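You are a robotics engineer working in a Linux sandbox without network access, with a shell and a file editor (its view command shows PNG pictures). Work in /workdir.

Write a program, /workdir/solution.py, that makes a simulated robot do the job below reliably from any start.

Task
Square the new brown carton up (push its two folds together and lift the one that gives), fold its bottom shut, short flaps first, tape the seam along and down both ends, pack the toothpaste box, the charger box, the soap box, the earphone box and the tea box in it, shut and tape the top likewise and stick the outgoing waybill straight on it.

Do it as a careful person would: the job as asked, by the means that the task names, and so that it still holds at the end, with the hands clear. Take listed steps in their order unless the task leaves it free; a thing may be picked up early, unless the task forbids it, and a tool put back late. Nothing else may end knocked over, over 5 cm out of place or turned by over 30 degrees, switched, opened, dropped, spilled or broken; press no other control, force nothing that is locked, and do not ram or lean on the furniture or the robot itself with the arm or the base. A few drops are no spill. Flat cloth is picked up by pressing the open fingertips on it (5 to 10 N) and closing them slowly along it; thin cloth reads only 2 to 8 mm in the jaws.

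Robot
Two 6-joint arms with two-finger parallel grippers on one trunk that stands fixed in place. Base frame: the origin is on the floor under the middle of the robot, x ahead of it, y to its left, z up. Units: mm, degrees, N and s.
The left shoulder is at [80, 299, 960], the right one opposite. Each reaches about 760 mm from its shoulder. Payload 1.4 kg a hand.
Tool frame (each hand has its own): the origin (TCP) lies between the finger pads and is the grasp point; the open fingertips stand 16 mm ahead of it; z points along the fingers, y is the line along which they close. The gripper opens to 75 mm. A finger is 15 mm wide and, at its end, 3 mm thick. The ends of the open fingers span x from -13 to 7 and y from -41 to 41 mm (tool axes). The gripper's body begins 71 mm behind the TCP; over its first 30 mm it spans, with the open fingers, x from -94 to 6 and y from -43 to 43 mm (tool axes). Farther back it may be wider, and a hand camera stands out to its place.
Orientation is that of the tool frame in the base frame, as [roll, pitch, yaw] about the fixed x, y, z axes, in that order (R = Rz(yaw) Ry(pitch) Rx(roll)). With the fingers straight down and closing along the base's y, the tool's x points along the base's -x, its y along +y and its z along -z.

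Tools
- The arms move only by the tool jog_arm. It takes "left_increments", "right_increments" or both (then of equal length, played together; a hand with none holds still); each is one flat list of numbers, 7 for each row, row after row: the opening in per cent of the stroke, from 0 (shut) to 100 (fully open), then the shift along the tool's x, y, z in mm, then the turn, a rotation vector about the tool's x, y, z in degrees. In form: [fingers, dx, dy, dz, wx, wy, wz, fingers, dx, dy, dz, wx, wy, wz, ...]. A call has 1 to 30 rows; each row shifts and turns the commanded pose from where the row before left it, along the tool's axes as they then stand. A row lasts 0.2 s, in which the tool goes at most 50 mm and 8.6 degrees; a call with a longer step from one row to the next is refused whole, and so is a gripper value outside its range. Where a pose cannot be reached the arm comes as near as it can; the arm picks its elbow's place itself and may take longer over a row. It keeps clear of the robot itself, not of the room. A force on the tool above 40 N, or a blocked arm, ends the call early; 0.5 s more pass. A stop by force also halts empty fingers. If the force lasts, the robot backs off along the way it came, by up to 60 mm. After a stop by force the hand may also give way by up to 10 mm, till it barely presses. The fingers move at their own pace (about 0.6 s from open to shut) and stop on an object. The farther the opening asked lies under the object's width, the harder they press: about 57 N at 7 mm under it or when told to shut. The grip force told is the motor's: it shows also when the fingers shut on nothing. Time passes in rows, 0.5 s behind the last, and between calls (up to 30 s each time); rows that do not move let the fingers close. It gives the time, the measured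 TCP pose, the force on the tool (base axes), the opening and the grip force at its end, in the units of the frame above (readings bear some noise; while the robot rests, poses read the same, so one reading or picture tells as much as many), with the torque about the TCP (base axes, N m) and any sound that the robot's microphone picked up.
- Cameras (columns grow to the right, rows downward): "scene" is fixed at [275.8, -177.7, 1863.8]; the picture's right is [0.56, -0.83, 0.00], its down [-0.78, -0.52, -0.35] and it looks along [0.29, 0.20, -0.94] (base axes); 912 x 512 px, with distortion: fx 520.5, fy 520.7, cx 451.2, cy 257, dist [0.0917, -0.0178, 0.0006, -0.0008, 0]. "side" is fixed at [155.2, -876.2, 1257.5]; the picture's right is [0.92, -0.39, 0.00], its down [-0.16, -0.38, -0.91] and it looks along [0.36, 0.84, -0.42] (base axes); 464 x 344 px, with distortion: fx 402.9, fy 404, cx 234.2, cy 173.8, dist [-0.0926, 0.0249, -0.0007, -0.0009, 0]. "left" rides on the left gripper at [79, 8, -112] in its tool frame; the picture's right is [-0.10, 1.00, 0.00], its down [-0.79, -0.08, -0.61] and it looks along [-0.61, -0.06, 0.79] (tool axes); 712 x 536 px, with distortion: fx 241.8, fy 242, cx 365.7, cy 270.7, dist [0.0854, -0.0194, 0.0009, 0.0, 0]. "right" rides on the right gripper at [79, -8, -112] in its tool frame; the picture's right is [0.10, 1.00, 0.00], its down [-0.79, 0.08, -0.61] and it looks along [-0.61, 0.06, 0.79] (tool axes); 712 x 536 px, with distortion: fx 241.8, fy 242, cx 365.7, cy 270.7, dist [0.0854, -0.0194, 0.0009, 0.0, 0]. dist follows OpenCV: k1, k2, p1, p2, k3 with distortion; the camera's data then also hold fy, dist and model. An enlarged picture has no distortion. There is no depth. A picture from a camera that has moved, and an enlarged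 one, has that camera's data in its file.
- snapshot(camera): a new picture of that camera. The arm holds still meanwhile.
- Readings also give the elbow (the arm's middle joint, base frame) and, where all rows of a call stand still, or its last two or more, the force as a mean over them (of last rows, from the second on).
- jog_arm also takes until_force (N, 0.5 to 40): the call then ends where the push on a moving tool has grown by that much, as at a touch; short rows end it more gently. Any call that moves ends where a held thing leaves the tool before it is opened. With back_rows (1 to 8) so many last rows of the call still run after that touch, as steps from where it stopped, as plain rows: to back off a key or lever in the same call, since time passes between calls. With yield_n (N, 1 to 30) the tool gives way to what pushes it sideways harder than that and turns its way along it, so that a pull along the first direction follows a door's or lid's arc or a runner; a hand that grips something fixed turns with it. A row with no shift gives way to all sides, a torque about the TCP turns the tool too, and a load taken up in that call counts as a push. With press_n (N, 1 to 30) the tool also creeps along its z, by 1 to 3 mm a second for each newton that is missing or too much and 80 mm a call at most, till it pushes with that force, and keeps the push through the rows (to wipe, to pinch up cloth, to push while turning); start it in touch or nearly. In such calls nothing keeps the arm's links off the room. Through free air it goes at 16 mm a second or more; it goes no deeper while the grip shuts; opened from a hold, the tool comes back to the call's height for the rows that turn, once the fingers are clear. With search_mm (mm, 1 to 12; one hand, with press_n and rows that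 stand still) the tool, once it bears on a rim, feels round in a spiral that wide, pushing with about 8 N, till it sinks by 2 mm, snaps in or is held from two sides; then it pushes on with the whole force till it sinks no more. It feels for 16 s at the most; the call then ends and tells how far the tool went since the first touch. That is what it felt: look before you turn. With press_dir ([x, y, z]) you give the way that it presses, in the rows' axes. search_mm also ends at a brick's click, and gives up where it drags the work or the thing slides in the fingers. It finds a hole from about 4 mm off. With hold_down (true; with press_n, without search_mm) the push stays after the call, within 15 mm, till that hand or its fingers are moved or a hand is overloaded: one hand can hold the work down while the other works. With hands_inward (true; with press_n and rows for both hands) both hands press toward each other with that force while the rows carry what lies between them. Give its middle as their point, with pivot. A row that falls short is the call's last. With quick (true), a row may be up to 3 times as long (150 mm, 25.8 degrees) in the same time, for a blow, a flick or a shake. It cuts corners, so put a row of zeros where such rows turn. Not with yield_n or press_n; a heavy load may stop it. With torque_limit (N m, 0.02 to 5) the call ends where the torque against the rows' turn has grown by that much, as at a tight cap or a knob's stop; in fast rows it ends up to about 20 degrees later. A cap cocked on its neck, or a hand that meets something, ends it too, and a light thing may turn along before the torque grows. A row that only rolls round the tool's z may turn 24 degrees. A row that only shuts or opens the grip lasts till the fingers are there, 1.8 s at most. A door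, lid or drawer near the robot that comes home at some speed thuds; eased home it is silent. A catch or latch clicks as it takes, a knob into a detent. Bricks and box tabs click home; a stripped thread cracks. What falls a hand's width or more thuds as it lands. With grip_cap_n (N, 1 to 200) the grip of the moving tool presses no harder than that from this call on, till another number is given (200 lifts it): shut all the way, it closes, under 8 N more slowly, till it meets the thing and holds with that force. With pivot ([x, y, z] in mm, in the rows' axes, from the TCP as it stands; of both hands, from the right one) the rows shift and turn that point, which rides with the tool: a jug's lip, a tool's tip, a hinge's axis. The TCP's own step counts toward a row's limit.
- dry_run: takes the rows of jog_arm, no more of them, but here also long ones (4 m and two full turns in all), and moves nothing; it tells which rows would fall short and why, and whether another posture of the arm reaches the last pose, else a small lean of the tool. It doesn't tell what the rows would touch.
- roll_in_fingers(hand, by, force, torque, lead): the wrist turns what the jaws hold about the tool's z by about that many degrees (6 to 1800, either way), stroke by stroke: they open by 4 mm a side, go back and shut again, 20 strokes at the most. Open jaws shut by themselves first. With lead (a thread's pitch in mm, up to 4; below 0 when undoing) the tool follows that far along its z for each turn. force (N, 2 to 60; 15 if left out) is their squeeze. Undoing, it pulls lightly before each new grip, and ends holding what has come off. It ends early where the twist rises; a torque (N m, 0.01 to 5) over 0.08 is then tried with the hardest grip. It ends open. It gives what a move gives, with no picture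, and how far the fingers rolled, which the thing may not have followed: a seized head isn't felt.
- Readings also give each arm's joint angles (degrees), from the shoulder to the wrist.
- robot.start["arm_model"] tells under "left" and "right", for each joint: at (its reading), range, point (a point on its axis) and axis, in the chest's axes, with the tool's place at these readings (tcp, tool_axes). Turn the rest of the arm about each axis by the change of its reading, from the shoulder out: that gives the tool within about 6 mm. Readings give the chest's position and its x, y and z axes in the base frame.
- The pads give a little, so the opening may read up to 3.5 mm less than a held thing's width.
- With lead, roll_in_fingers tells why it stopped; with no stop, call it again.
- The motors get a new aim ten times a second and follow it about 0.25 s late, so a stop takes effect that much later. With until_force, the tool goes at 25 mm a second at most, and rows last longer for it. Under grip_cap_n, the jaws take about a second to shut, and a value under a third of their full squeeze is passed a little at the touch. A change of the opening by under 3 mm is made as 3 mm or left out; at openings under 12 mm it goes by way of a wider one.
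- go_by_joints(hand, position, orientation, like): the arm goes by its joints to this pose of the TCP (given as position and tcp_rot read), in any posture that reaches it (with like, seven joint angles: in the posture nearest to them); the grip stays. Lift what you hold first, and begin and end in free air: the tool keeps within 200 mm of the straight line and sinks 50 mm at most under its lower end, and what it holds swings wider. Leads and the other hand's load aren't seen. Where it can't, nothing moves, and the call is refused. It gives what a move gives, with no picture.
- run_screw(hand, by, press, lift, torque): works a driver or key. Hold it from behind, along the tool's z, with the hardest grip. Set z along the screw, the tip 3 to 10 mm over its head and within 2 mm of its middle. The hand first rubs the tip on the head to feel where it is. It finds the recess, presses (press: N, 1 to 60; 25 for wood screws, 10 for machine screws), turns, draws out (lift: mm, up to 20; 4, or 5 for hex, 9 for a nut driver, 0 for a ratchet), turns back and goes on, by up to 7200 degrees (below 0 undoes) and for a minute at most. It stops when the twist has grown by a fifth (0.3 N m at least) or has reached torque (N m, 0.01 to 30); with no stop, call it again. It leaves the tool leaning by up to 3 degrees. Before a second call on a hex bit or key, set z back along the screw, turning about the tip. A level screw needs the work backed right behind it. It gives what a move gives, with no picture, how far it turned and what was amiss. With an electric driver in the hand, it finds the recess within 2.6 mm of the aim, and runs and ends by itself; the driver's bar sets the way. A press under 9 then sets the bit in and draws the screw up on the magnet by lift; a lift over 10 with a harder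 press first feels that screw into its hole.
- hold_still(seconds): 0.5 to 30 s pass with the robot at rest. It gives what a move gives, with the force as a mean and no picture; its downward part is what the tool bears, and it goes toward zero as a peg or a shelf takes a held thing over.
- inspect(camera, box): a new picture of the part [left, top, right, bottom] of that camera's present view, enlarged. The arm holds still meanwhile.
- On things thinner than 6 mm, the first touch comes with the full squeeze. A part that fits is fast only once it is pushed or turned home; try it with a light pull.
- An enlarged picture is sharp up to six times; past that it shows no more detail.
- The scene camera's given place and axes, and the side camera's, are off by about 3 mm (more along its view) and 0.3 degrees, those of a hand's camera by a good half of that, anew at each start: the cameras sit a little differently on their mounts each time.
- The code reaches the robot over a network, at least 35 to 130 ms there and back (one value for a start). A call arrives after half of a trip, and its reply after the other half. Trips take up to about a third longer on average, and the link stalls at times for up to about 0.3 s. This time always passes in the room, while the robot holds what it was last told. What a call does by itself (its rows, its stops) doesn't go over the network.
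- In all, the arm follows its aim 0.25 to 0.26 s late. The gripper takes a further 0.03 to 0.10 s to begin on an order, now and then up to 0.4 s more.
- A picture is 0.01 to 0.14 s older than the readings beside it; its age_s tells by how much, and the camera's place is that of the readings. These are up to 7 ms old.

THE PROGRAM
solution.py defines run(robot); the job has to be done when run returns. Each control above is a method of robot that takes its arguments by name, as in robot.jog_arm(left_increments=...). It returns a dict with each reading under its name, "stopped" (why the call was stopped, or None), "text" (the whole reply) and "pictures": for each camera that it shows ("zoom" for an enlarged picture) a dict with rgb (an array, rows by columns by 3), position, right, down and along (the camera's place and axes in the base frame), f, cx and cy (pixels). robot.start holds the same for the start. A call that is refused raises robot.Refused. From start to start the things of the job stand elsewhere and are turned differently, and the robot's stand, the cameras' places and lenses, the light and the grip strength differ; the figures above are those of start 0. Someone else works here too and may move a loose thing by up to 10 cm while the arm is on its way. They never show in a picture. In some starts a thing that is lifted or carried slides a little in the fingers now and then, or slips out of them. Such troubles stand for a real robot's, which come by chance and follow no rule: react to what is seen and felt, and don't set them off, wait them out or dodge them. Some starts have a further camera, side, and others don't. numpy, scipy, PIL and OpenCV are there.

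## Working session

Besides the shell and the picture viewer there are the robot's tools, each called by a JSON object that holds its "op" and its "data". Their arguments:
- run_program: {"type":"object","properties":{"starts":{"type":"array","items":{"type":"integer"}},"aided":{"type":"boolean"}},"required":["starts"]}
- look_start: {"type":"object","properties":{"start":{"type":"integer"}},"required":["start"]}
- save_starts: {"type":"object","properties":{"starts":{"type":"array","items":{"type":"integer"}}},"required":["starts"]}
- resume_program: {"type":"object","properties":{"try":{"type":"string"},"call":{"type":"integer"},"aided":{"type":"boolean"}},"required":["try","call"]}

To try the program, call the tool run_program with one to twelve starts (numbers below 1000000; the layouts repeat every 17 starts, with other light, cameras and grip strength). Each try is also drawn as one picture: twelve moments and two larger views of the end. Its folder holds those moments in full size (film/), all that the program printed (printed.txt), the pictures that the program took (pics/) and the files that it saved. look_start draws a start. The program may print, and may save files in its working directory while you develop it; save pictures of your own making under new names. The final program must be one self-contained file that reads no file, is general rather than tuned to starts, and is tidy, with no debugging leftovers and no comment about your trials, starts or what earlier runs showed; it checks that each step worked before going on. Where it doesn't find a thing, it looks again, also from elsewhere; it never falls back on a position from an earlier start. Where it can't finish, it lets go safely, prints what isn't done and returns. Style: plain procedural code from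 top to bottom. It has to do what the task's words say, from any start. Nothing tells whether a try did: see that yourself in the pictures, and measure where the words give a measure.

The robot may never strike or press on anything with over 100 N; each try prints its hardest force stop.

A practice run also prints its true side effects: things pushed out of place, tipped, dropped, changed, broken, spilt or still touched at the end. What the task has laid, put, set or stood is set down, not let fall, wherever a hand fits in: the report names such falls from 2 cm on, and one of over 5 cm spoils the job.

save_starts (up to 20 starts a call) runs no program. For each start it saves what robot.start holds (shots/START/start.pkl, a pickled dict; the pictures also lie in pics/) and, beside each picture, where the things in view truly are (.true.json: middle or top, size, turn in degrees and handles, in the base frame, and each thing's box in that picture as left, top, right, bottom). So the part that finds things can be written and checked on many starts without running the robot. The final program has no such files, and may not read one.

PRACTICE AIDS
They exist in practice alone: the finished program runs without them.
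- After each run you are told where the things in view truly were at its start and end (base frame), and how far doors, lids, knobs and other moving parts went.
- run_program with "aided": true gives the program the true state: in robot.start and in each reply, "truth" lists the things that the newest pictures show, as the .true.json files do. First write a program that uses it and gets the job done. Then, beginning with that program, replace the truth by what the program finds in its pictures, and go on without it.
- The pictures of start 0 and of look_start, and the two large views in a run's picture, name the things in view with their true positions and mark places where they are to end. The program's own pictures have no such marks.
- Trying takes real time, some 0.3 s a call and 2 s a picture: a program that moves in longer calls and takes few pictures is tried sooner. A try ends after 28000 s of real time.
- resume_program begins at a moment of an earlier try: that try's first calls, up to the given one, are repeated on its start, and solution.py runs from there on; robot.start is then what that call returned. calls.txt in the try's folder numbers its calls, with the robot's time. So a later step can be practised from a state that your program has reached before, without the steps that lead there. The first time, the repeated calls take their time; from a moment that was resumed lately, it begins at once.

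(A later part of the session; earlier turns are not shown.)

```bash
cd /workdir && ls && wc -l src/*.py && cat src/k_pack.py
```

```text
a.txt
an1.py
an10.py
an11.py
an12.py
an13.py
an2.py
an3.py
an4.py
an5.py
an6.py
an7.py
an8.py
an9.py
b.txt
build.py
cand_141.py
cand_144.py
cand_146.py
cand_158.py
cn.py
dev
dg.py
e1.py
e10.py
e11.py
e12.py
e13.py
e14.py
e15.py
e16.py
e17.py
e18.py
e19.py
e2.py
e20.py
e3.py
e4.py
e5.py
e6.py
e7.py
e8.py
e9.py
ed.py
full.py
good_127.py
mont.py
pics
pk.py
pp.sh
res.py
rl.py
runs
shots
solution.py
src
src_bak111
st_ch.py
start0
sv.py
t1.py
t10.py
t11.py
t12.py
t13.py
t14.py
t15.py
t16.py
t17.py
t18.py
t19.py
t2.py
t20.py
t21.py
t22.py
t23.py
t24.py
t25.py
t26.py
t27.py
t28.py
t29.py
t3.py
t30.py
t31.py
t32.py
t33.py
t34.py
t35.py
t36.py
t37.py
t4.py
t5.py
t6.py
t7.py
t8.py
t9.py
vf.py
view
which
   108 src/a_base.py
   424 src/b_arm.py
    81 src/c_carton.py
    98 src/c_room.py
   163 src/d_see.py
   379 src/e_find.py
   300 src/g_open.py
   232 src/h_flaps.py
   166 src/i_pick.py
   195 src/j_tape.py
   219 src/k_pack.py
   198 src/l_label.py
    92 src/m_run.py
  2655 total


# ---------------------------------------------------------------- packing

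# Where each box goes: along the carton, across it, and how high above its floor. The left short flap keeps room to be bent in.
SLOTS = {'toothpaste box': (-20, -37, 0), 'charger box': (7, 31, 0), 'soap box': (-65, 31, 0),
         'earphone box': (-56, 34, 30), 'tea box': (-20, -33, 34)}
PACKING_LEAN = 12


def box_grip(name, along, slant, spin, roll=0):
    """Across a box, in its frame. Rolled fingers go as deep as the table lets the lower one."""
    height = SHAPES[name][0]['size'][2]
    return placed([along, 0, max(height - 27 + abs(slant) / 3, 3 + 35 * abs(sin(roll)) + 8 * abs(sin(slant)))],
                  rot(X, roll) @ rot(Y, -slant) @ lean(spin=spin), TIP)


def in_slot(name):
    """The box as it is set down in the carton, leaning towards the middle, where the hand has room."""
    s, y, z = SLOTS[name]
    lift = SHAPES[name][0]['size'][1] / 2 * sin(PACKING_LEAN)
    return STATE['carton']['pose'] @ pose([s, y, z + lift - HALF_HEIGHT[0]], rot(X, PACKING_LEAN * np.sign(y)))


def packing_grips(name):
    """The grips on a box, and how much room each leaves the hand in the carton."""
    length, width, _ = SHAPES[name][0]['size']
    grips = np.array([box_grip(name, along, slant, spin) for along in np.linspace(-1, 1, 11) * min(length / 2 - (5.5 if SLOTS[name][0] > 0 else 9), 32)
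                      for slant in np.arange(-22.5, 23, 2.5) for spin in (0, 180)])
    ways = [[in_slot(name) @ grip, shift(z=25) @ in_slot(name) @ grip] for grip in grips]
    return grips, rate('left', ways, ROOM + panels(STATE['carton'])[:8], width + 8) - np.abs(grips[:, 0, 3]) / 20


def taking(name, T, grips):
    """How well the left hand gets at a box that lies at T with each of these grips, from either end."""
    poses = np.concatenate([T @ grips, end_for_end(T) @ grips])
    scores = rate('left', np.stack([poses, lifted('left', 60, poses)], 1), surroundings(name), 75)
    return np.minimum(scores, 9 + 1.5 * clearance('left', posture('left', poses), on_table(name), 75)).reshape(2, -1)


def best_of(what, name, grips, scores):
    """The best grip on a box; the box's known pose is turned end for end where that suits it."""
    both = overall(taking(name, THINGS[name], grips), scores)
    end, k = choose(what, list(np.ndindex(both.shape)), both.ravel())
    THINGS[name] = end_for_end(THINGS[name]) if end else THINGS[name]
    return grips[k]


def rakes(name, side, grips):
    """Ways in which the fingertips go down behind one side of a box and draw it along, and how good each is."""
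    T, size = THINGS[name], np.array(SHAPES[name][0]['size'])
    outward, away = T[:3, :3] @ side, heading(T[:3, 3] - JOINTS['left'][0][0])
    others = on_table(name) + [footprint(STATE['carton'])] + STATE['walls'][:1]
    moves = [pose(-far * rot(Z, aside) @ outward) for far in (45, 80) for aside in (-25, 0, 25)]
    gains = [overall(16 + max(taking(name, move @ T, grips[::3]).max(), -30) / 2, 22 + apart(
        bulk(name, move @ T) + bulk(name, blend(T, move @ T, 0.5)), others)) for move in moves]
    turns = [axes(lean(away + aside, tilt)[:, 2], way * np.cross(Z, outward)) for aside in (-25, 0, 25) for tilt in range(0, 71, 10) for way in (-1, 1)]
    lows = [(behind, placed(xf(T, side * (size / 2 + behind) + (size[2] - 14) * Z), turn, TIP)) for behind in (14, 22, 32, 44) for turn in turns]
    ways = np.array([[shift(z=40) @ P, P, pose((10 - behind) * outward) @ P, moves[np.argmax(gains)] @ pose((12 - behind) * outward) @ P] for behind, P in lows])
    clear = clearance('left', posture('left', ways[:, 1]), bulk(name, T), 22)
    scores = overall(max(gains), rate('left', ways, surroundings(name), 22), 4 * clear - 10)
    return ways, scores - [behind / 15 for behind, _ in lows]


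def drag_nearer(name, grips):
    """Rakes a box that the fingers cannot get round to where they can."""
    find_thing(name, 'left')
    way = choose('rake a box', *map(np.concatenate, zip(*[rakes(name, side, grips) for side in (X, Y, -X, -Y)])))
    travel('left', way[0], surroundings(), 30)
    settle('left')
    follow(8, left=way[1])
    settle('left', within=4)
    follow(8, left=[*way[2:], lifted('left', 40, way[3])])
    THINGS[name] = pose(way[3, :3, 3] - way[2, :3, 3]) @ THINGS[name]
    find_stance(name)


def free_place(name, *grips):
    """A free place for a box, at which the left hand can take up these poses in the box's frame, the first one from above."""
    places = [pose([x, y, TABLE], rot(Z, yaw)) for x in range(int(STATE['front']) + 45, 581, 25)
              for y in range(220, int(STATE['left']) - 55, 25) for yaw in range(0, 360, 30)]
    fits = rate('left', [[lifted('left', 60, T @ grips[0]), *T @ grips] for T in places], surroundings(), 75)
    for k in np.flatnonzero(fits > -2):
        blocks = bulk(name, places[k])
        edge = corners(blocks)[..., 0].min() - STATE['front']
        fits[k] = overall(fits[k], room_for(blocks) - 12, apart(blocks, working_room() + [footprint(STATE['carton'])]), edge)
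    return choose('put a box down', places, fits)


def lay_flat(name, grip):
    """Sets a box that was taken standing on edge down leaning well over, and draws the fingers out from under it."""
    _, thick, high = SHAPES[name][0]['size']
    leaning = shift(y=-high / 2, z=2) @ pose(np.zeros(3), rot(X, -14 - heading([high, thick]))) @ shift(y=-thick / 2) @ grip
    T = free_place(name, leaning, leaning @ shift(z=-50))
    travel('left', lifted('left', 60, T @ leaning), surroundings())
    settle('left')
    follow(8, left=T @ leaning)
    let_go('left', (thick + 12) / 0.75)
    THINGS[name] = T
    follow(8, left=[T @ leaning @ shift(z=-50), lifted('left', 40, T @ leaning @ shift(z=-50))])


def bring_near(name):
    """Moves a box that lies awkwardly to a free place from which it can be packed."""
    options = [(slant, spin, roll) for slant in range(-60, 61, 10) for spin in (0, 180) for roll in range(-12, 13, 4)]
    for drags in range(4):
        grips = np.array([box_grip(name, 0, *option) for option in options])
        if drags == 3 or taking(name, THINGS[name], grips).max() >= 4:
            break
        drag_nearer(name, grips)
    grip = pick('left', name, lambda: best_of('fetch a box', name, grips, [12 - abs(roll) / 3 - abs(slant) / 30 for slant, _, roll in options]))
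    slant, spin, roll = options[int(np.argmin(np.abs(grips - grip).sum((1, 2))))]
    level = box_grip(name, 0, slant, spin, roll / 2)
    if lies_flat(name):
        grips, scores = packing_grips(name)
        put('left', name, free_place(name, level, grips[np.argmax(scores)]), level)
    else:
        lay_flat(name, level)
        find_stance(name)
    park('left')


def clear_room():
    for name in BOXES:
        if STATE['retries']:
            find_stance(name)
        if apart(bulk(name, THINGS[name]), working_room()) < -8:
            bring_near(name)


def way_in(low, gap):
    """Poses, from above the flaps down to this one, that keep the hand and the box clear of the carton."""
    C, way = STATE['carton']['pose'], [low]
    steps = [(tilt, along) for tilt in range(0, 16, 3) for along in range(-18, 19, 6)]
    for rise in (30, 35, 35, 35, 35, 40):
        body = xf(way[-1], [0, 0, -100])
        tries = np.array([placed(body + C[:3, :3] @ [along, 0, rise], rot(C[:3, 1], tilt) @ way[-1][:3, :3], [0, 0, -100]) for tilt, along in steps])
        scores = np.minimum(rate('left', tries[:, None], ROOM + panels(STATE['carton'])[:8], gap, ARM['left']['held']), 16)
        way.append(choose('enter the carton', tries, scores - [tilt / 6 + abs(along) / 12 for tilt, along in steps]))
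    return way[::-1]


def lower_in(way):
    """Lowers the held box along its way. When it or the hand comes to rest on something too high, tries again a little aside.

    A box that has touched the floor short of its place is lifted and set down anew.
    """
    stations, start = [blend(A, B, t) for A, B in zip(way, way[1:]) for t in (0, 0.5)] + way[-1:], 1
    for k, aside in enumerate((0 * X, 7 * X, -7 * X, 6 * Y, -6 * Y, 0 * X)):
        poses = list(pose(STATE['carton']['pose'][:3, :3] @ aside) @ stations)
        for n in range(start, len(poses)):
            follow(9 if n < 11 else 6, 4, left=poses[n])
            if off_aim('left')[2] > (10 if n < 9 else 12 + 6 * k):
                break
            if n in (2, 4, 8, 10) and off_aim('left')[2] < 12:
                settle('left', within=2.5)
        else:
            if np.linalg.norm(off_aim('left')[:2]) > 5.5:
                debug('again set', off_aim('left').round())
                follow(6, 4, left=shift(z=15) @ poses[-1])
                settle('left', within=2.5)
                follow(6, 4, left=poses[-1])
            report('in')
            return poses[::2]
        report('stuck')
        debug('again lower', n)
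        relax('left')
        start = max(n - 6, 0)
        follow(10, 4, left=poses[start:n + 1][::-1])
    return fail('a box does not go into the carton')


def shove_on(y):
    """Pushes the box that has just been set down on to the left, where the hand has no room to bring it.

    It slides only if its far end already lies on the left bottom flap, whose edge makes a step in the floor.
    """
    way = [STATE['carton']['pose'] @ placed([s, y, z - HALF_HEIGHT[0]], rot(X, 14) @ rot(Y, -slant) @ lean(spin=180), TIP)
           for s, z, slant in ((-32, 54, -14), (-58, 52, -27), (-58, 18, -27), (-42, 18, -18), (-26, 18, -9))]
    follow(8, 4, left=way[0])
    follow(8, 4, {'left': 33}, left=way[1])
    settle('left', within=2.5)
    follow(8, 4, left=way[2:])
    trim('left', gain=0.7, turning=False)
    follow(left=way[-1])
    report('shoved')
    relax('left')
    follow(8, 4, left=[way[3], way[0]])


def pack_box(name):
    if name not in THINGS:
        return
    true_up(40, left=0, right=1)
    if STATE['retries']:
        find_stance(name)
    else:
        find_thing(name, 'left')
    for moves in range(4):
        grips, scores = packing_grips(name)
        if lies_flat(name) and (moves > 1 or np.minimum(taking(name, THINGS[name], grips), scores).max() >= min(8 - 5 * moves, scores.max() - 2)):
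            break
        bring_near(name)
    else:
        fail(f'the {name} does not lie flat')
    grip = pick('left', name, lambda: best_of('pack a box', name, grips, scores))
    gap = SHAPES[name][0]['size'][1] + 9
    way = way_in(in_slot(name) @ grip, gap)
    travel('left', way[0], surroundings())
    settle('left')
    report('above')
    way = lower_in(way)
    let_go('left', gap / 0.75)
    if name == 'charger box':
        shove_on(SLOTS[name][1])
    follow(10, 4, left=way[-2 - (name == 'charger box')::-1])
    report('out')
    withdraw()
    debug_inside()
```

```bash
cd /workdir && grep -n "def drag_nearer" -A75 cand_158.py; cat t32.py
```

```text
2116:def drag_nearer(name, grips):
2117-    """Presses on a box that the fingers cannot get round, and drags it to where they can."""
2118-    find_thing(name, 'left')
2119-    T = THINGS[name]
2120-    top = xf(T, [0, 0, SHAPES[name][0]['size'][2]])
2121-    away = heading(top - JOINTS['left'][0][0])
2122-    others = on_table(name) + [footprint(STATE['carton'])]
2123-    moves = [pose(-far * rot(Z, away + aside) @ X) for far in (45, 80) for aside in range(-180, 180, 24)]
2124-    move = choose('drag a box', moves, [40 + overall(taking(name, move @ T, grips[::3]).max(), 10 + apart(
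2125-        bulk(name, move @ T) + bulk(name, blend(T, move @ T, 0.5)), others)) for move in moves])
2126-    presses = [placed(top, lean(away + aside, tilt, spin), TIP) for aside in (-20, 0, 20) for tilt in range(0, 71, 10) for spin in (-90, 0, 90)]
2127-    press = choose('press on a box', presses, overall(rate('left', [[shift(z=25) @ P, P, move @ P] for P in presses], surroundings(name), 0))
2128-                   - [4 * P[2, 2] for P in presses])
2129-    travel('left', shift(z=25) @ press, surroundings(), 0)
2130-    settle('left')
2131-    follow(6, left=(shift(z=-8) @ press, -5 * Z))
2132-    press = shift(z=min(off_aim('left')[2] - 8, 6)) @ press
2133-    follow(8, left=[(press, -5 * Z), (move @ press, 2.5 * unit(move[:3, 3]) - 5 * Z), move @ press, lifted('left', 30, move @ press)])
2134-    THINGS[name] = move @ T
2135-    find_thing(name, 'left')
2136-
2137-
2138-def bring_near(name):
2139-    """Moves a box that lies awkwardly to a free place from which it can be packed."""
2140-    options = [(slant, spin, roll) for slant in range(-60, 61, 10) for spin in (0, 180) for roll in range(-12, 13, 4)]
2141-    grips = np.array([box_grip(name, 0, *option) for option in options])
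2142-    for _ in range(3):
2143-        if taking(name, THINGS[name], grips).max() < 4:
2144-            drag_nearer(name, grips)
2145-    grip = pick('left', name, lambda: best_of('fetch a box', name, grips, [12 - abs(roll) / 3 - abs(slant) / 30 for slant, _, roll in options]))
2146-    slant, spin, roll = options[int(np.argmin(np.abs(grips - grip).sum((1, 2))))]
2147-    level = box_grip(name, 0, slant, spin, roll / 2)
2148-    grips, scores = packing_grips(name)
2149-    places = [pose([x, y, TABLE], rot(Z, yaw)) for x in range(int(STATE['front']) + 45, 581, 25)
2150-              for y in range(220, int(STATE['left']) - 55, 25) for yaw in range(0, 360, 30)]
2151-    fits = rate('left', [[T @ level, lifted('left', 60, T @ level), T @ grips[np.argmax(scores)]] for T in places], surroundings(), 75)
2152-    for k in np.flatnonzero(fits > -2):
2153-        blocks = bulk(name, places[k])
2154-        edge = corners(blocks)[..., 0].min() - STATE['front']
2155-        fits[k] = overall(fits[k], room_for(blocks) - 12, apart(blocks, working_room() + [footprint(STATE['carton'])]), edge)
2156-    put('left', name, choose('put a box down', places, fits), level)
2157-    park('left')
2158-
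2159-
2160-def clear_room():
2161-    for name in BOXES:
2162-        if apart(bulk(name, THINGS[name]), working_room()) < -8:
2163-            bring_near(name)
2164-
2165-
2166-def way_in(low, gap):
2167-    """Poses, from above the flaps down to this one, that keep the hand and the box clear of the carton."""
2168-    C, way = STATE['carton']['pose'], [low]
2169-    steps = [(tilt, along) for tilt in range(0, 16, 3) for along in range(-18, 19, 6)]
2170-    for rise in (30, 35, 35, 35, 35, 40):
2171-        body = xf(way[-1], [0, 0, -100])
2172-        tries = np.array([placed(body + C[:3, :3] @ [along, 0, rise], rot(C[:3, 1], tilt) @ way[-1][:3, :3], [0, 0, -100]) for tilt, along in steps])
2173-        scores = np.minimum(rate('left', tries[:, None], ROOM + panels(STATE['carton'])[:8], gap, ARM['left']['held']), 16)
2174-        way.append(choose('enter the carton', tries, scores - [tilt / 6 + abs(along) / 12 for tilt, along in steps]))
2175-    return way[::-1]
2176-
2177-
2178-def lower_in(way):
2179-    """Lowers the held box along its way. When it or the hand comes to rest on something too high, tries again a little aside.
2180-
2181-    A box that has touched the floor short of its place is lifted and set down anew.
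2182-    """
2183-    stations, start = [blend(A, B, t) for A, B in zip(way, way[1:]) for t in (0, 0.5)] + way[-1:], 1
2184-    for k, aside in enumerate((0 * X, 7 * X, -7 * X, 6 * Y, -6 * Y, 0 * X)):
2185-        poses = list(pose(STATE['carton']['pose'][:3, :3] @ aside) @ stations)
2186-        for n in range(start, len(poses)):
2187-            follow(9 if n < 11 else 6, 4, left=poses[n])
2188-            if off_aim('left')[2] > (10 if n < 9 else 12 + 6 * k):
2189-                break
2190-            if n in (2, 4, 8, 10) and off_aim('left')[2] < 12:
2191-                settle('left', within=2.5)
import sys,glob,time;sys.path.insert(0,'dev')
from off import *
import lib
seen=set()
for f in sorted(glob.glob('runs/15[579]_*/s2.pkl')):
    run=f.split('/')[1];lay=int(run.split('start')[1])%17
    if lay in seen:continue
    seen.add(lay);rest(run+'/s2')
    STATE['carton']=set_down(carton(np.eye(4),90,[0]*4+[90]*4),work_site()[:2],rot(Z,141))
    rng=np.random.default_rng(lay)
    for name in BOXES:
        grips=np.array([box_grip(name,0,s,p,r) for s in range(-60,61,10) for p in(0,180) for r in range(-12,13,4)])
        home=THINGS[name]
        for trial in range(5):
            THINGS[name]=home if not trial else shift(*rng.uniform(-70,70,2))@home
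            B=bulk(name,THINGS[name])
            if trial and (apart(B,on_table(name)+[footprint(STATE['carton'])]+STATE['walls'][:1])<3 or distances(corners(B),STATE['walls']).min()<0 or corners(B)[...,0].min()<STATE['front']):continue
            out=[];t0=time.time();at=THINGS[name][:2,3].round()
            for k in range(4):
                b=taking(name,THINGS[name],grips).max();out+=[f'{b:.0f}']
                if b>=4 or k==3:break
                W,S=map(np.concatenate,zip(*[rakes(name,s,grips) for s in(X,Y,-X,-Y)]));w=W[np.argmax(S)]
                out+=[f'(s{S.max():.0f} tilt{np.degrees(np.arccos(-w[0,2,2])):.0f} {(w[3,:2,3]-w[2,:2,3]).round()})']
                if S.max()<-2:break
                THINGS[name]=pose(w[3,:3,3]-w[2,:3,3])@THINGS[name]
            if len(out)>1:print(lay,name[:4],trial,at,*out)
        THINGS[name]=home
    if not seen-{lay} and 0:break
```

```bash
cd /workdir && cat src/i_pick.py src/c_room.py src/m_run.py; cat dev/off.py
```

```text
# ---------------------------------------------------------------- picking and placing

def end_for_end(T):
    return T @ pose(np.zeros(3), rot(Z, 180))


def change(A, B):
    return np.linalg.norm(B[:2, 3] - A[:2, 3]) + abs(wrap(heading(B[:3, 0]) - heading(A[:3, 0])))


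def search_near(name, views):
    """Looks for a thing round its known place. Tells how well it is seen, and where."""
    old = THINGS[name]
    if 'ink' in SHAPES[name][0]:
        T = match_print(name, views[0], old, 130, range(0, 360, 6), 2)[1]
        match, T = match_print(name, views[0], T, 4, range(-4, 5), 0.8)
        mistaken = name in STATE['doubted'] and by_colour(views[0], T) != name
        score, T = match - 0.25 - 0.3 * mistaken, T if T[:3, 0] @ old[:3, 0] > 0 else end_for_end(T)
    else:
        score, T = search(name, views, old[:2, 3], (130, 130), heading(old[:3, 0]) + np.arange(-48, 49, 12))
    debug('  near', name, round(score, 2), (T[:2, 3] - old[:2, 3]).round(), round(wrap(heading(T[:3, 0]) - heading(old[:3, 0]))))
    return score, T


def find_thing(name, hand):
    """Finds a thing exactly with a hand's camera. While it is not seen, searches the whole table and looks from elsewhere."""
    for choice in range(4):
        middle = corners(bulk(name, THINGS[name])).mean((0, 1))
        views = look_from(hand, middle, (260, 300, 340), surroundings(), choice)
        score, T = search_near(name, views) if views else (0, None)
        if score > 0.44 - 0.02 * choice or score > 0.35 and change(THINGS[name], T) < 18:
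            THINGS[name] = T
            return
        park(hand)
        views.append(look('scene'))
        look_round(views, surroundings())
        THINGS[name] = (search_print if 'ink' in SHAPES[name][0] and choice != 1 else search_table)(name, views)[1]
    fail(f'the {name} is not to be seen')


def find_stance(name):
    """Finds a box that may have tumbled, and which way up it lies: by its print, seen steeply, or else by the shape of its top."""
    park('left')
    SHAPES[name], wide = [FLAT[name]], [look('scene')]
    look_round(wide, surroundings())
    for search_everywhere in (search_print, search_table):
        THINGS[name] = search_everywhere(name, wide)[1]
        middle = xf(THINGS[name], 25 * Z)
        park('left')
        views = [look('scene', middle, 150)] + look_from('left', middle, (260, 300, 340), surroundings())
        steepest = max(views, key=lambda view: unhidden(view, middle[None, None]))
        score, THINGS[name] = match_print(name, steepest, THINGS[name], 50, range(0, 360, 6), 2)
        debug('  print', round(score, 2), steepest['camera'], middle.round())
        if score > 0.64:
            return
    length, width, height = FLAT[name]['size']
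    found = []
    for size in [(length, width, height), (length, height, width), (width, height, length)][:2 + (length < 100)]:
        SHAPES[name] = [dict(at=(0, 0), size=size, colour=FLAT[name]['colour'])]
        found.append((*search(name, views, middle[:2], (50, 50), range(0, 180, 12)), SHAPES[name]))
    score, THINGS[name], SHAPES[name] = max(found, key=lambda match: match[0] + 0.03 * np.random.random())
    debug('  stance', [round(match[0], 2) for match in found], SHAPES[name][0]['size'])
    if score < 0.42:
        fail(f'the {name} is not to be seen')


def lies_flat(name):
    return SHAPES[name][0]['size'] == FLAT[name]['size']


def held_balls(name, grip):
    """Balls, in the tool's frame, that fill a thing held thus."""
    balls = []
    for middle, _, half in bulk(name, np.eye(4)):
        radius = min(half[1], half[2]) + 2
        counts = np.ceil(half[:2] / radius).astype(int)
        xs, ys = (np.linspace(-1, 1, count) * max(side - radius, 0) for count, side in zip(counts, half))
        balls += [(*xf(inv(grip), middle + [x, y, 0]), radius) for x in xs for y in ys]
    return np.array(balls)


def holds(hand, name):
    return abs(finger_gap(hand) + 0.5 - SHAPES[name][0]['size'][1]) < 6


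def looks_alike(name, earlier, view):
    """Tells whether two close pictures agree, as far as they show it, on the pattern of a thing's top where it should lie."""
    patterns = []
    for seen, rim_width in ((earlier, 6), (view, 12)):
        rows = []
        for part in SHAPES[name][:2]:
            reach = [np.arange(-size // 2 - rim_width, size // 2 + rim_width) for size in (part['size'][0], max(SHAPES[name][-1]['size'][1], part['size'][1]))]
            points = grid(THINGS[name] @ shift(*part['at'], part['size'][2]), *reach)
            image, shown = sample(seen, tint(seen).transpose(1, 2, 0), points) * np.float32([2, 2, 1]), grow(unhidden(seen, points) > 0.01, -4)
            rows.append(np.dstack([(cv2.GaussianBlur(image, (0, 0), 1.5) - cv2.GaussianBlur(image, (0, 0), 5)) * shown[..., None], shown]))
        patterns.append(rows)
    sums = sum(np.array([cv2.matchTemplate(*map(np.ascontiguousarray, pair), cv2.TM_CCORR) for pair in (
        (b[..., :3], a[..., :3]), (b[..., 3], (a[..., :3] ** 2).sum(2)), ((b[..., :3] ** 2).sum(2), a[..., 3]))]) for a, b in zip(*patterns))
    debug('  alike', np.max(sums[0] / np.sqrt(sums[1] * sums[2] + 1)).round(2), sums[1].max().round())
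    return sums[1].max() < 6 or np.max(sums[0] / np.sqrt(sums[1] * sums[2] + 1)) > 0.35


def reach_round(hand, name, grip, wary):
    """Lowers the open fingers round a thing. Tells whether they got there; when wary, also whether it has stayed in its place."""
    view = look(hand)
    score, T = search_near(name, [view, look('scene')])
    if change(THINGS[name], T) < 15 and score > 0.3:
        THINGS[name] = T
    elif wary:
        return False
    low = THINGS[name] @ grip
    for height in (48, 20, 0):
        follow(12 if height > 20 else 8, **{hand: blend(low, lifted(hand, 85, low), height / 85, TIP)})
        if off_aim(hand)[2] <= 8 or STATE['reply'][hand + '_contact_force'][2] < 7:
            settle(hand, within=9 if height == 20 else 1.5)
        if height < 48 and off_aim(hand)[2] > 8:
            return False
        if height != 20:
            earlier, view = view, look(hand)
            if wary and not looks_alike(name, earlier, view):
                return False
    return True


def pick(hand, name, best_grip, opening=100):
    """Takes a thing by the grip that suits where it lies, and lifts it. Gives that grip, in the thing's frame."""
    for attempt in range(6):
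        before = THINGS[name]
        if attempt == 2:
            for other in [other for other in BOXES if other in THINGS and other != name]:
                if apart(bulk(other, THINGS[other]), bulk(name, before)) < 110:
                    find_thing(other, hand)
        find_thing(name, hand)
        wary = attempt == 0 or change(before, THINGS[name]) > 15
        grip = best_grip()
        travel(hand, lifted(hand, 85, THINGS[name] @ grip), surroundings(), opening)
        if reach_round(hand, name, grip, wary):
            fingers(5, **{hand: 0})
            debug('  gap', finger_gap(hand), off_aim(hand).round(1))
            if holds(hand, name):
                weight, centre = WEIGHTS[name]
                ARM[hand].update(held=held_balls(name, grip), weight=[(weight * Z, xf(inv(grip), centre))], load=(name, THINGS.pop(name), grip))
                follow(12, **{hand: lifted(hand, 70)})
                return grip
            fingers(4, **{hand: opening})
        debug('again pick')
        follow(15, **{hand: lifted(hand, 85, THINGS[name] @ grip)})
    return fail(f'the {name} cannot be gripped')


def let_go(hand, opening):
    ARM[hand].update(held=None, load=None, weight=[], point=TIP, trim=np.zeros(6))
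    send({hand: [command(hand, ARM[hand]['q'])] * 2})
    fingers(4, **{hand: opening})


def put(hand, name, T, grip):
    """Sets the held thing down on the table at T."""
    travel(hand, lifted(hand, 60, T @ grip), surroundings())
    settle(hand)
    follow(8, **{hand: T @ grip})
    let_go(hand, min(90, finger_gap(hand) / 0.75 + 40))
    THINGS[name] = T
    follow(15, **{hand: lifted(hand, 85)})


# ---------------------------------------------------------------- the room

# A thing's parts: where they lie in its frame, their length, width and top, and their colour beside the table's.
# A box also has its ink: light or dark, and how long the two rows of its name are.
SHAPES = {
    'toothpaste box': [dict(at=(0, 0), size=(145, 40, 34), colour=(-0.42, 0.06, -0.1), ink=(1, 70, 62))],
    'charger box': [dict(at=(0, 0), size=(75, 52, 34), colour=(0.14, 0.08, 0.25), ink=(-1, 47, 48))],
    'soap box': [dict(at=(0, 0), size=(80, 52, 30), colour=(0.56, 0.24, -0.25), ink=(-1, 30, 35))],
    'earphone box': [dict(at=(0, 0), size=(72, 50, 28), colour=(0.14, 0.09, -0.95), ink=(1, 29, 50))],
    'tea box': [dict(at=(0, 0), size=(68, 50, 40), colour=(-0.25, -0.28, -0.25), ink=(1, 31, 46))],
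    'gun': [dict(at=(0, 0), size=(130, 22, 43), colour=(-0.22, 0.46, -0.4)),
            dict(at=(124.5, 27.4), size=(108, 108, 52), colour=(0.58, -0.5, -0.25), round=True),
            dict(at=(124.5, 27.4), size=(76, 76, 54), colour=(-0.2, 0.45, -0.35), round=True)],
    'feeder': [dict(at=(0, 0), size=(105, 118, 75), colour=(0.1, 0.17, -0.95)),
               dict(at=(-36, 0), size=(94, 60, 75), colour=(0.14, 0.08, 0.2))],
}
GUN_HEAD = dict(at=(160, -18), size=(168, 60, 52))
BOXES = [name for name in SHAPES if name.endswith('box')]
FLAT = {name: SHAPES[name][0] for name in BOXES}
WEIGHTS = {'gun': (3.3, (115, 10, 23)), **{name: (0.7, (0, 0, 17)) for name in BOXES}}
THINGS = {}
PARKED = {hand: pose([200, 300 * SIDE[hand], 1010], lean()) for hand in HANDS}
ROOM = PLATFORM + [block([-50, 0, 1300], 0, [70, 70, 900]), block([60, 300, 920], 0, [100, 100, 160]),
                   block([60, -300, 920], 0, [100, 100, 160]), block([700, 0, TABLE - 50], 0, [1100, 3000, 100])]
ANYTHING = block([700, 0, TABLE], 0, [1100, 3000, 156])


def bulk(name, T):
    """The blocks that a thing fills when it lies at T."""
    parts = SHAPES[name][:2] + [GUN_HEAD] * (name == 'gun')
    return [(xf(T, [*part['at'], part['size'][2] / 2]), T[:3, :3], np.array(part['size']) / 2) for part in parts]


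def on_table(*but):
    return [part for name, T in THINGS.items() if name not in but for part in bulk(name, T)]


def surroundings(*but):
    """Everything that an arm has to keep clear of, but for the things named."""
    blocks = ROOM + STATE['walls'] + on_table(*but)
    return blocks if 'carton' in but else blocks + panels(STATE['carton'])


def apart(blocks, others):
    """How far upright blocks stay from other ones, seen from above; below zero where they overlap."""
    gaps = [1e3]
    for middle, turn, half in blocks:
        for other_middle, other_turn, other_half in others:
            ways = np.r_[turn.T[:2], other_turn.T[:2]]
            gaps.append((np.abs(ways @ (middle - other_middle)) - np.abs(ways @ turn) @ half - np.abs(ways @ other_turn) @ other_half).max())
    return min(gaps)


def room_for(blocks):
    return apart(blocks, on_table())


def choose(what, options, scores):
    """The best option; after a trouble, any one that is nearly as good."""
    scores = np.asarray(scores, float)
    best = int(np.argmax(scores + 5 * np.random.random(len(scores)) * (scores > 0) * (STATE['retries'] > 0)))
    debug(what, round(scores[best]), options[best] if np.ndim(options[best]) < 2 else best) if 'enter' not in what else 0
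    if scores[best] < -2:
        fail(f'no room to {what}')
    return options[best]


def free_hands():
    return [hand for hand in HANDS if not ARM[hand]['load']]


def park(hand, opening=None):
    travel(hand, PARKED[hand], surroundings(), opening)


def back_off(hand):
    """Opens fingers that pinch something, and draws them back and up as far as the arm can."""
    if np.linalg.norm(xf(ARM[hand]['aim'], TIP) - xf(PARKED[hand], TIP)) < 30:
        return
    if ARM[hand]['held'] is None and finger_gap(hand) > 1:
        fingers(4, **{hand: min(100, finger_gap(hand) / 0.75 + 25)})
    for step in (lambda T: T @ shift(z=-35), lambda T: shift(z=25) @ T):
        T = eased(hand, step(ARM[hand]['aim']))
        if rate(hand, [[T]], ROOM + STATE['walls'], finger_gap(hand), None, other_arm(hand))[0] > 0:
            follow(10, **{hand: T})


def bring(poses, opening):
    """Takes the hands to their poses, first the one whose place is the freer."""
    room = {hand: clearance(hand, solve(hand, T), [], 40, None, other_arm(hand))[0] for hand, T in poses.items()}
    hands = sorted(poses, key=room.get, reverse=True)
    if room[hands[0]] < 15:
        park(other_hand(hands[0]))
    for hand in hands:
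        travel(hand, poses[hand], surroundings(), opening[hand] if isinstance(opening, dict) else opening)
    settle(*poses)


# ---------------------------------------------------------------- the job

def recover():
    """Frees both hands after a trouble. What they still hold goes back where it was taken; what they lost lies somewhere below."""
    for hand in HANDS:
        if ARM[hand]['load'] and not holds(hand, ARM[hand]['load'][0]):
            name, _, grip = ARM[hand]['load']
            T = where(hand) @ inv(grip)
            if name not in BOXES or not is_upright(STATE['carton']) or apart([block(T[:3, 3], 0, [1, 1, 1])], [footprint(STATE['carton'])]) > 0:
                THINGS[name] = pose([*T[:2, 3], TABLE], rot(Z, heading(T[:3, 0])))
            ARM[hand].update(held=None, load=None, weight=[])
        relax(hand)
    with suppress(RuntimeError):
        follow(12, **{hand: where(hand) for hand in HANDS})
    for hand in sorted(HANDS, key=lambda hand: 1 < finger_gap(hand) < 7):
        with suppress(RuntimeError):
            back_off(hand)
    for hand in sorted(HANDS, key=lambda hand: bool(ARM[hand]['load'])):
        if ARM[hand]['load']:
            put(hand, *ARM[hand]['load'])
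        ARM[hand].update(held=None, point=TIP)
        with suppress(RuntimeError):
            park(hand)


def attempt(step, *arguments):
    """Does a step; after a trouble, frees the hands, finds the carton again and starts the step anew."""
    for retries in range(5):
        STATE['retries'] = retries
        try:
            if retries:
                recover()
                if 'carton' in STATE:
                    withdraw((), 8)
            step(*arguments)
            return
        except Exception as trouble:
            debug('again:', trouble)
            last = trouble
    raise last


def lay_gun_ready():
    STATE.setdefault('home', THINGS['gun'])
    STATE['stand'] = gun_stand()
    move_gun(STATE['stand'])
    park('right')


def put_gun_back():
    move_carton(label_site(), 80)
    move_gun(STATE['home'])


STEPS = (('find the things', survey),
         ('lay the tape gun ready', lay_gun_ready),
         ('make room for the carton', clear_room),
         ('square the carton up', square_up),
         ('stand it bottom up', stand_up, 14),
         ('fold the left bottom flap', fold_left_flap),
         ('fold the right bottom flap', fold_right_flap, False),
         ('fold the long bottom flaps', fold_long_flaps),
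         ('tape the bottom', tape_seam),
         ('lay the carton on its side', lay_on_side),
         ('stand it on its bottom', stand_up, 0),
         *((f'pack the {name}', pack_box, name) for name in SLOTS),
         ('fold the left top flap', fold_left_flap),
         ('fold the right top flap', fold_right_flap, True),
         ('fold the long top flaps', fold_long_flaps),
         ('tape the top', tape_seam),
         ('put the tape gun back', put_gun_back),
         ('lay the waybill on', lay_label),
         ('rub the waybill down', rub_label),
         ('have the waybill straight', check_label))


def run(robot, first=0):
    if not first:
        begin(robot)
    for k, (name, *step) in list(enumerate(STEPS))[first:]:
        debug('STEP', k, name)
        try:
            attempt(*step)
        except Exception as trouble:
            with suppress(Exception):
                recover()
            print(f'Stopped: {trouble}. Not done:', '; '.join(name for name, *_ in STEPS[k:]))
            return
        save(f's{k + 1}')
    print('Done.')
import sys; sys.path.insert(0,'/workdir/dev')
from aid import *
class R:pass
def load(run):
    s=int(run.split('start')[1])%17
    r=R();r.start=pickle.load(open(f'/workdir/shots/{s}/start.pkl','rb'));begin(r);THINGS.clear()
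    return pickle.load(open(f'/workdir/runs/{run}/survey.pkl','rb'))
def sheet(ims,cols,w,name='view/m.png'):
    ims=[cv2.resize(np.asarray(i).astype('u1'),(w,int(w*ims[0].shape[0]/ims[0].shape[1])),interpolation=cv2.INTER_AREA) for i in ims];ims+=[ims[0]*0]*(-len(ims)%cols)
    Image.fromarray(np.vstack([np.hstack(ims[i:i+cols]) for i in range(0,len(ims),cols)])).save('/workdir/'+name)
def overlay(v,blocks=(),lines=None):
    im=np.ascontiguousarray(v['rgb']).copy()
    for C in corners(blocks) if len(blocks) else ():
        for a in range(8):
            for b in(1,2,4):
                if not a&b:
                    u=project(v,np.linspace(C[a],C[a+b],6))
                    if (np.abs(u)<3000).all():cv2.polylines(im,[(u*16).astype('i4')],False,(0,255,255),1,cv2.LINE_AA,4)
    if lines is not None:
        for u in project(v,xf(view_pose(v),lines*100)):cv2.circle(im,tuple(u.round().astype(int)),2,(255,0,0),-1)
    return im
def loadcal(run):
    spot,views,tr=load(run);p,e,a=pickle.load(open('/workdir/view/cal.pkl','rb'))[run];STATE['scene error']=e
    for h in HANDS:ARM[h]['errors']=a[h]
    return p,views,tr
def rest(path):
    s=int(path.split('start')[1].split('/')[0])%17
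    r=R();r.start=pickle.load(open(f'/workdir/shots/{s}/start.pkl','rb'));THINGS.clear();restore(r,path)
def thing_blocks(): return [b for n,T in THINGS.items() for b in bulk(n,T)]
def ortho(v,z=TABLE+30,xs=np.arange(800,100,-3),ys=np.arange(650,-650,-3)):
    P=grid(shift(z=z),xs,ys);im=sample(v,v['rgb'],P);w=unhidden(v,P);im[w==0]*=[1,.3,.3];return im
```

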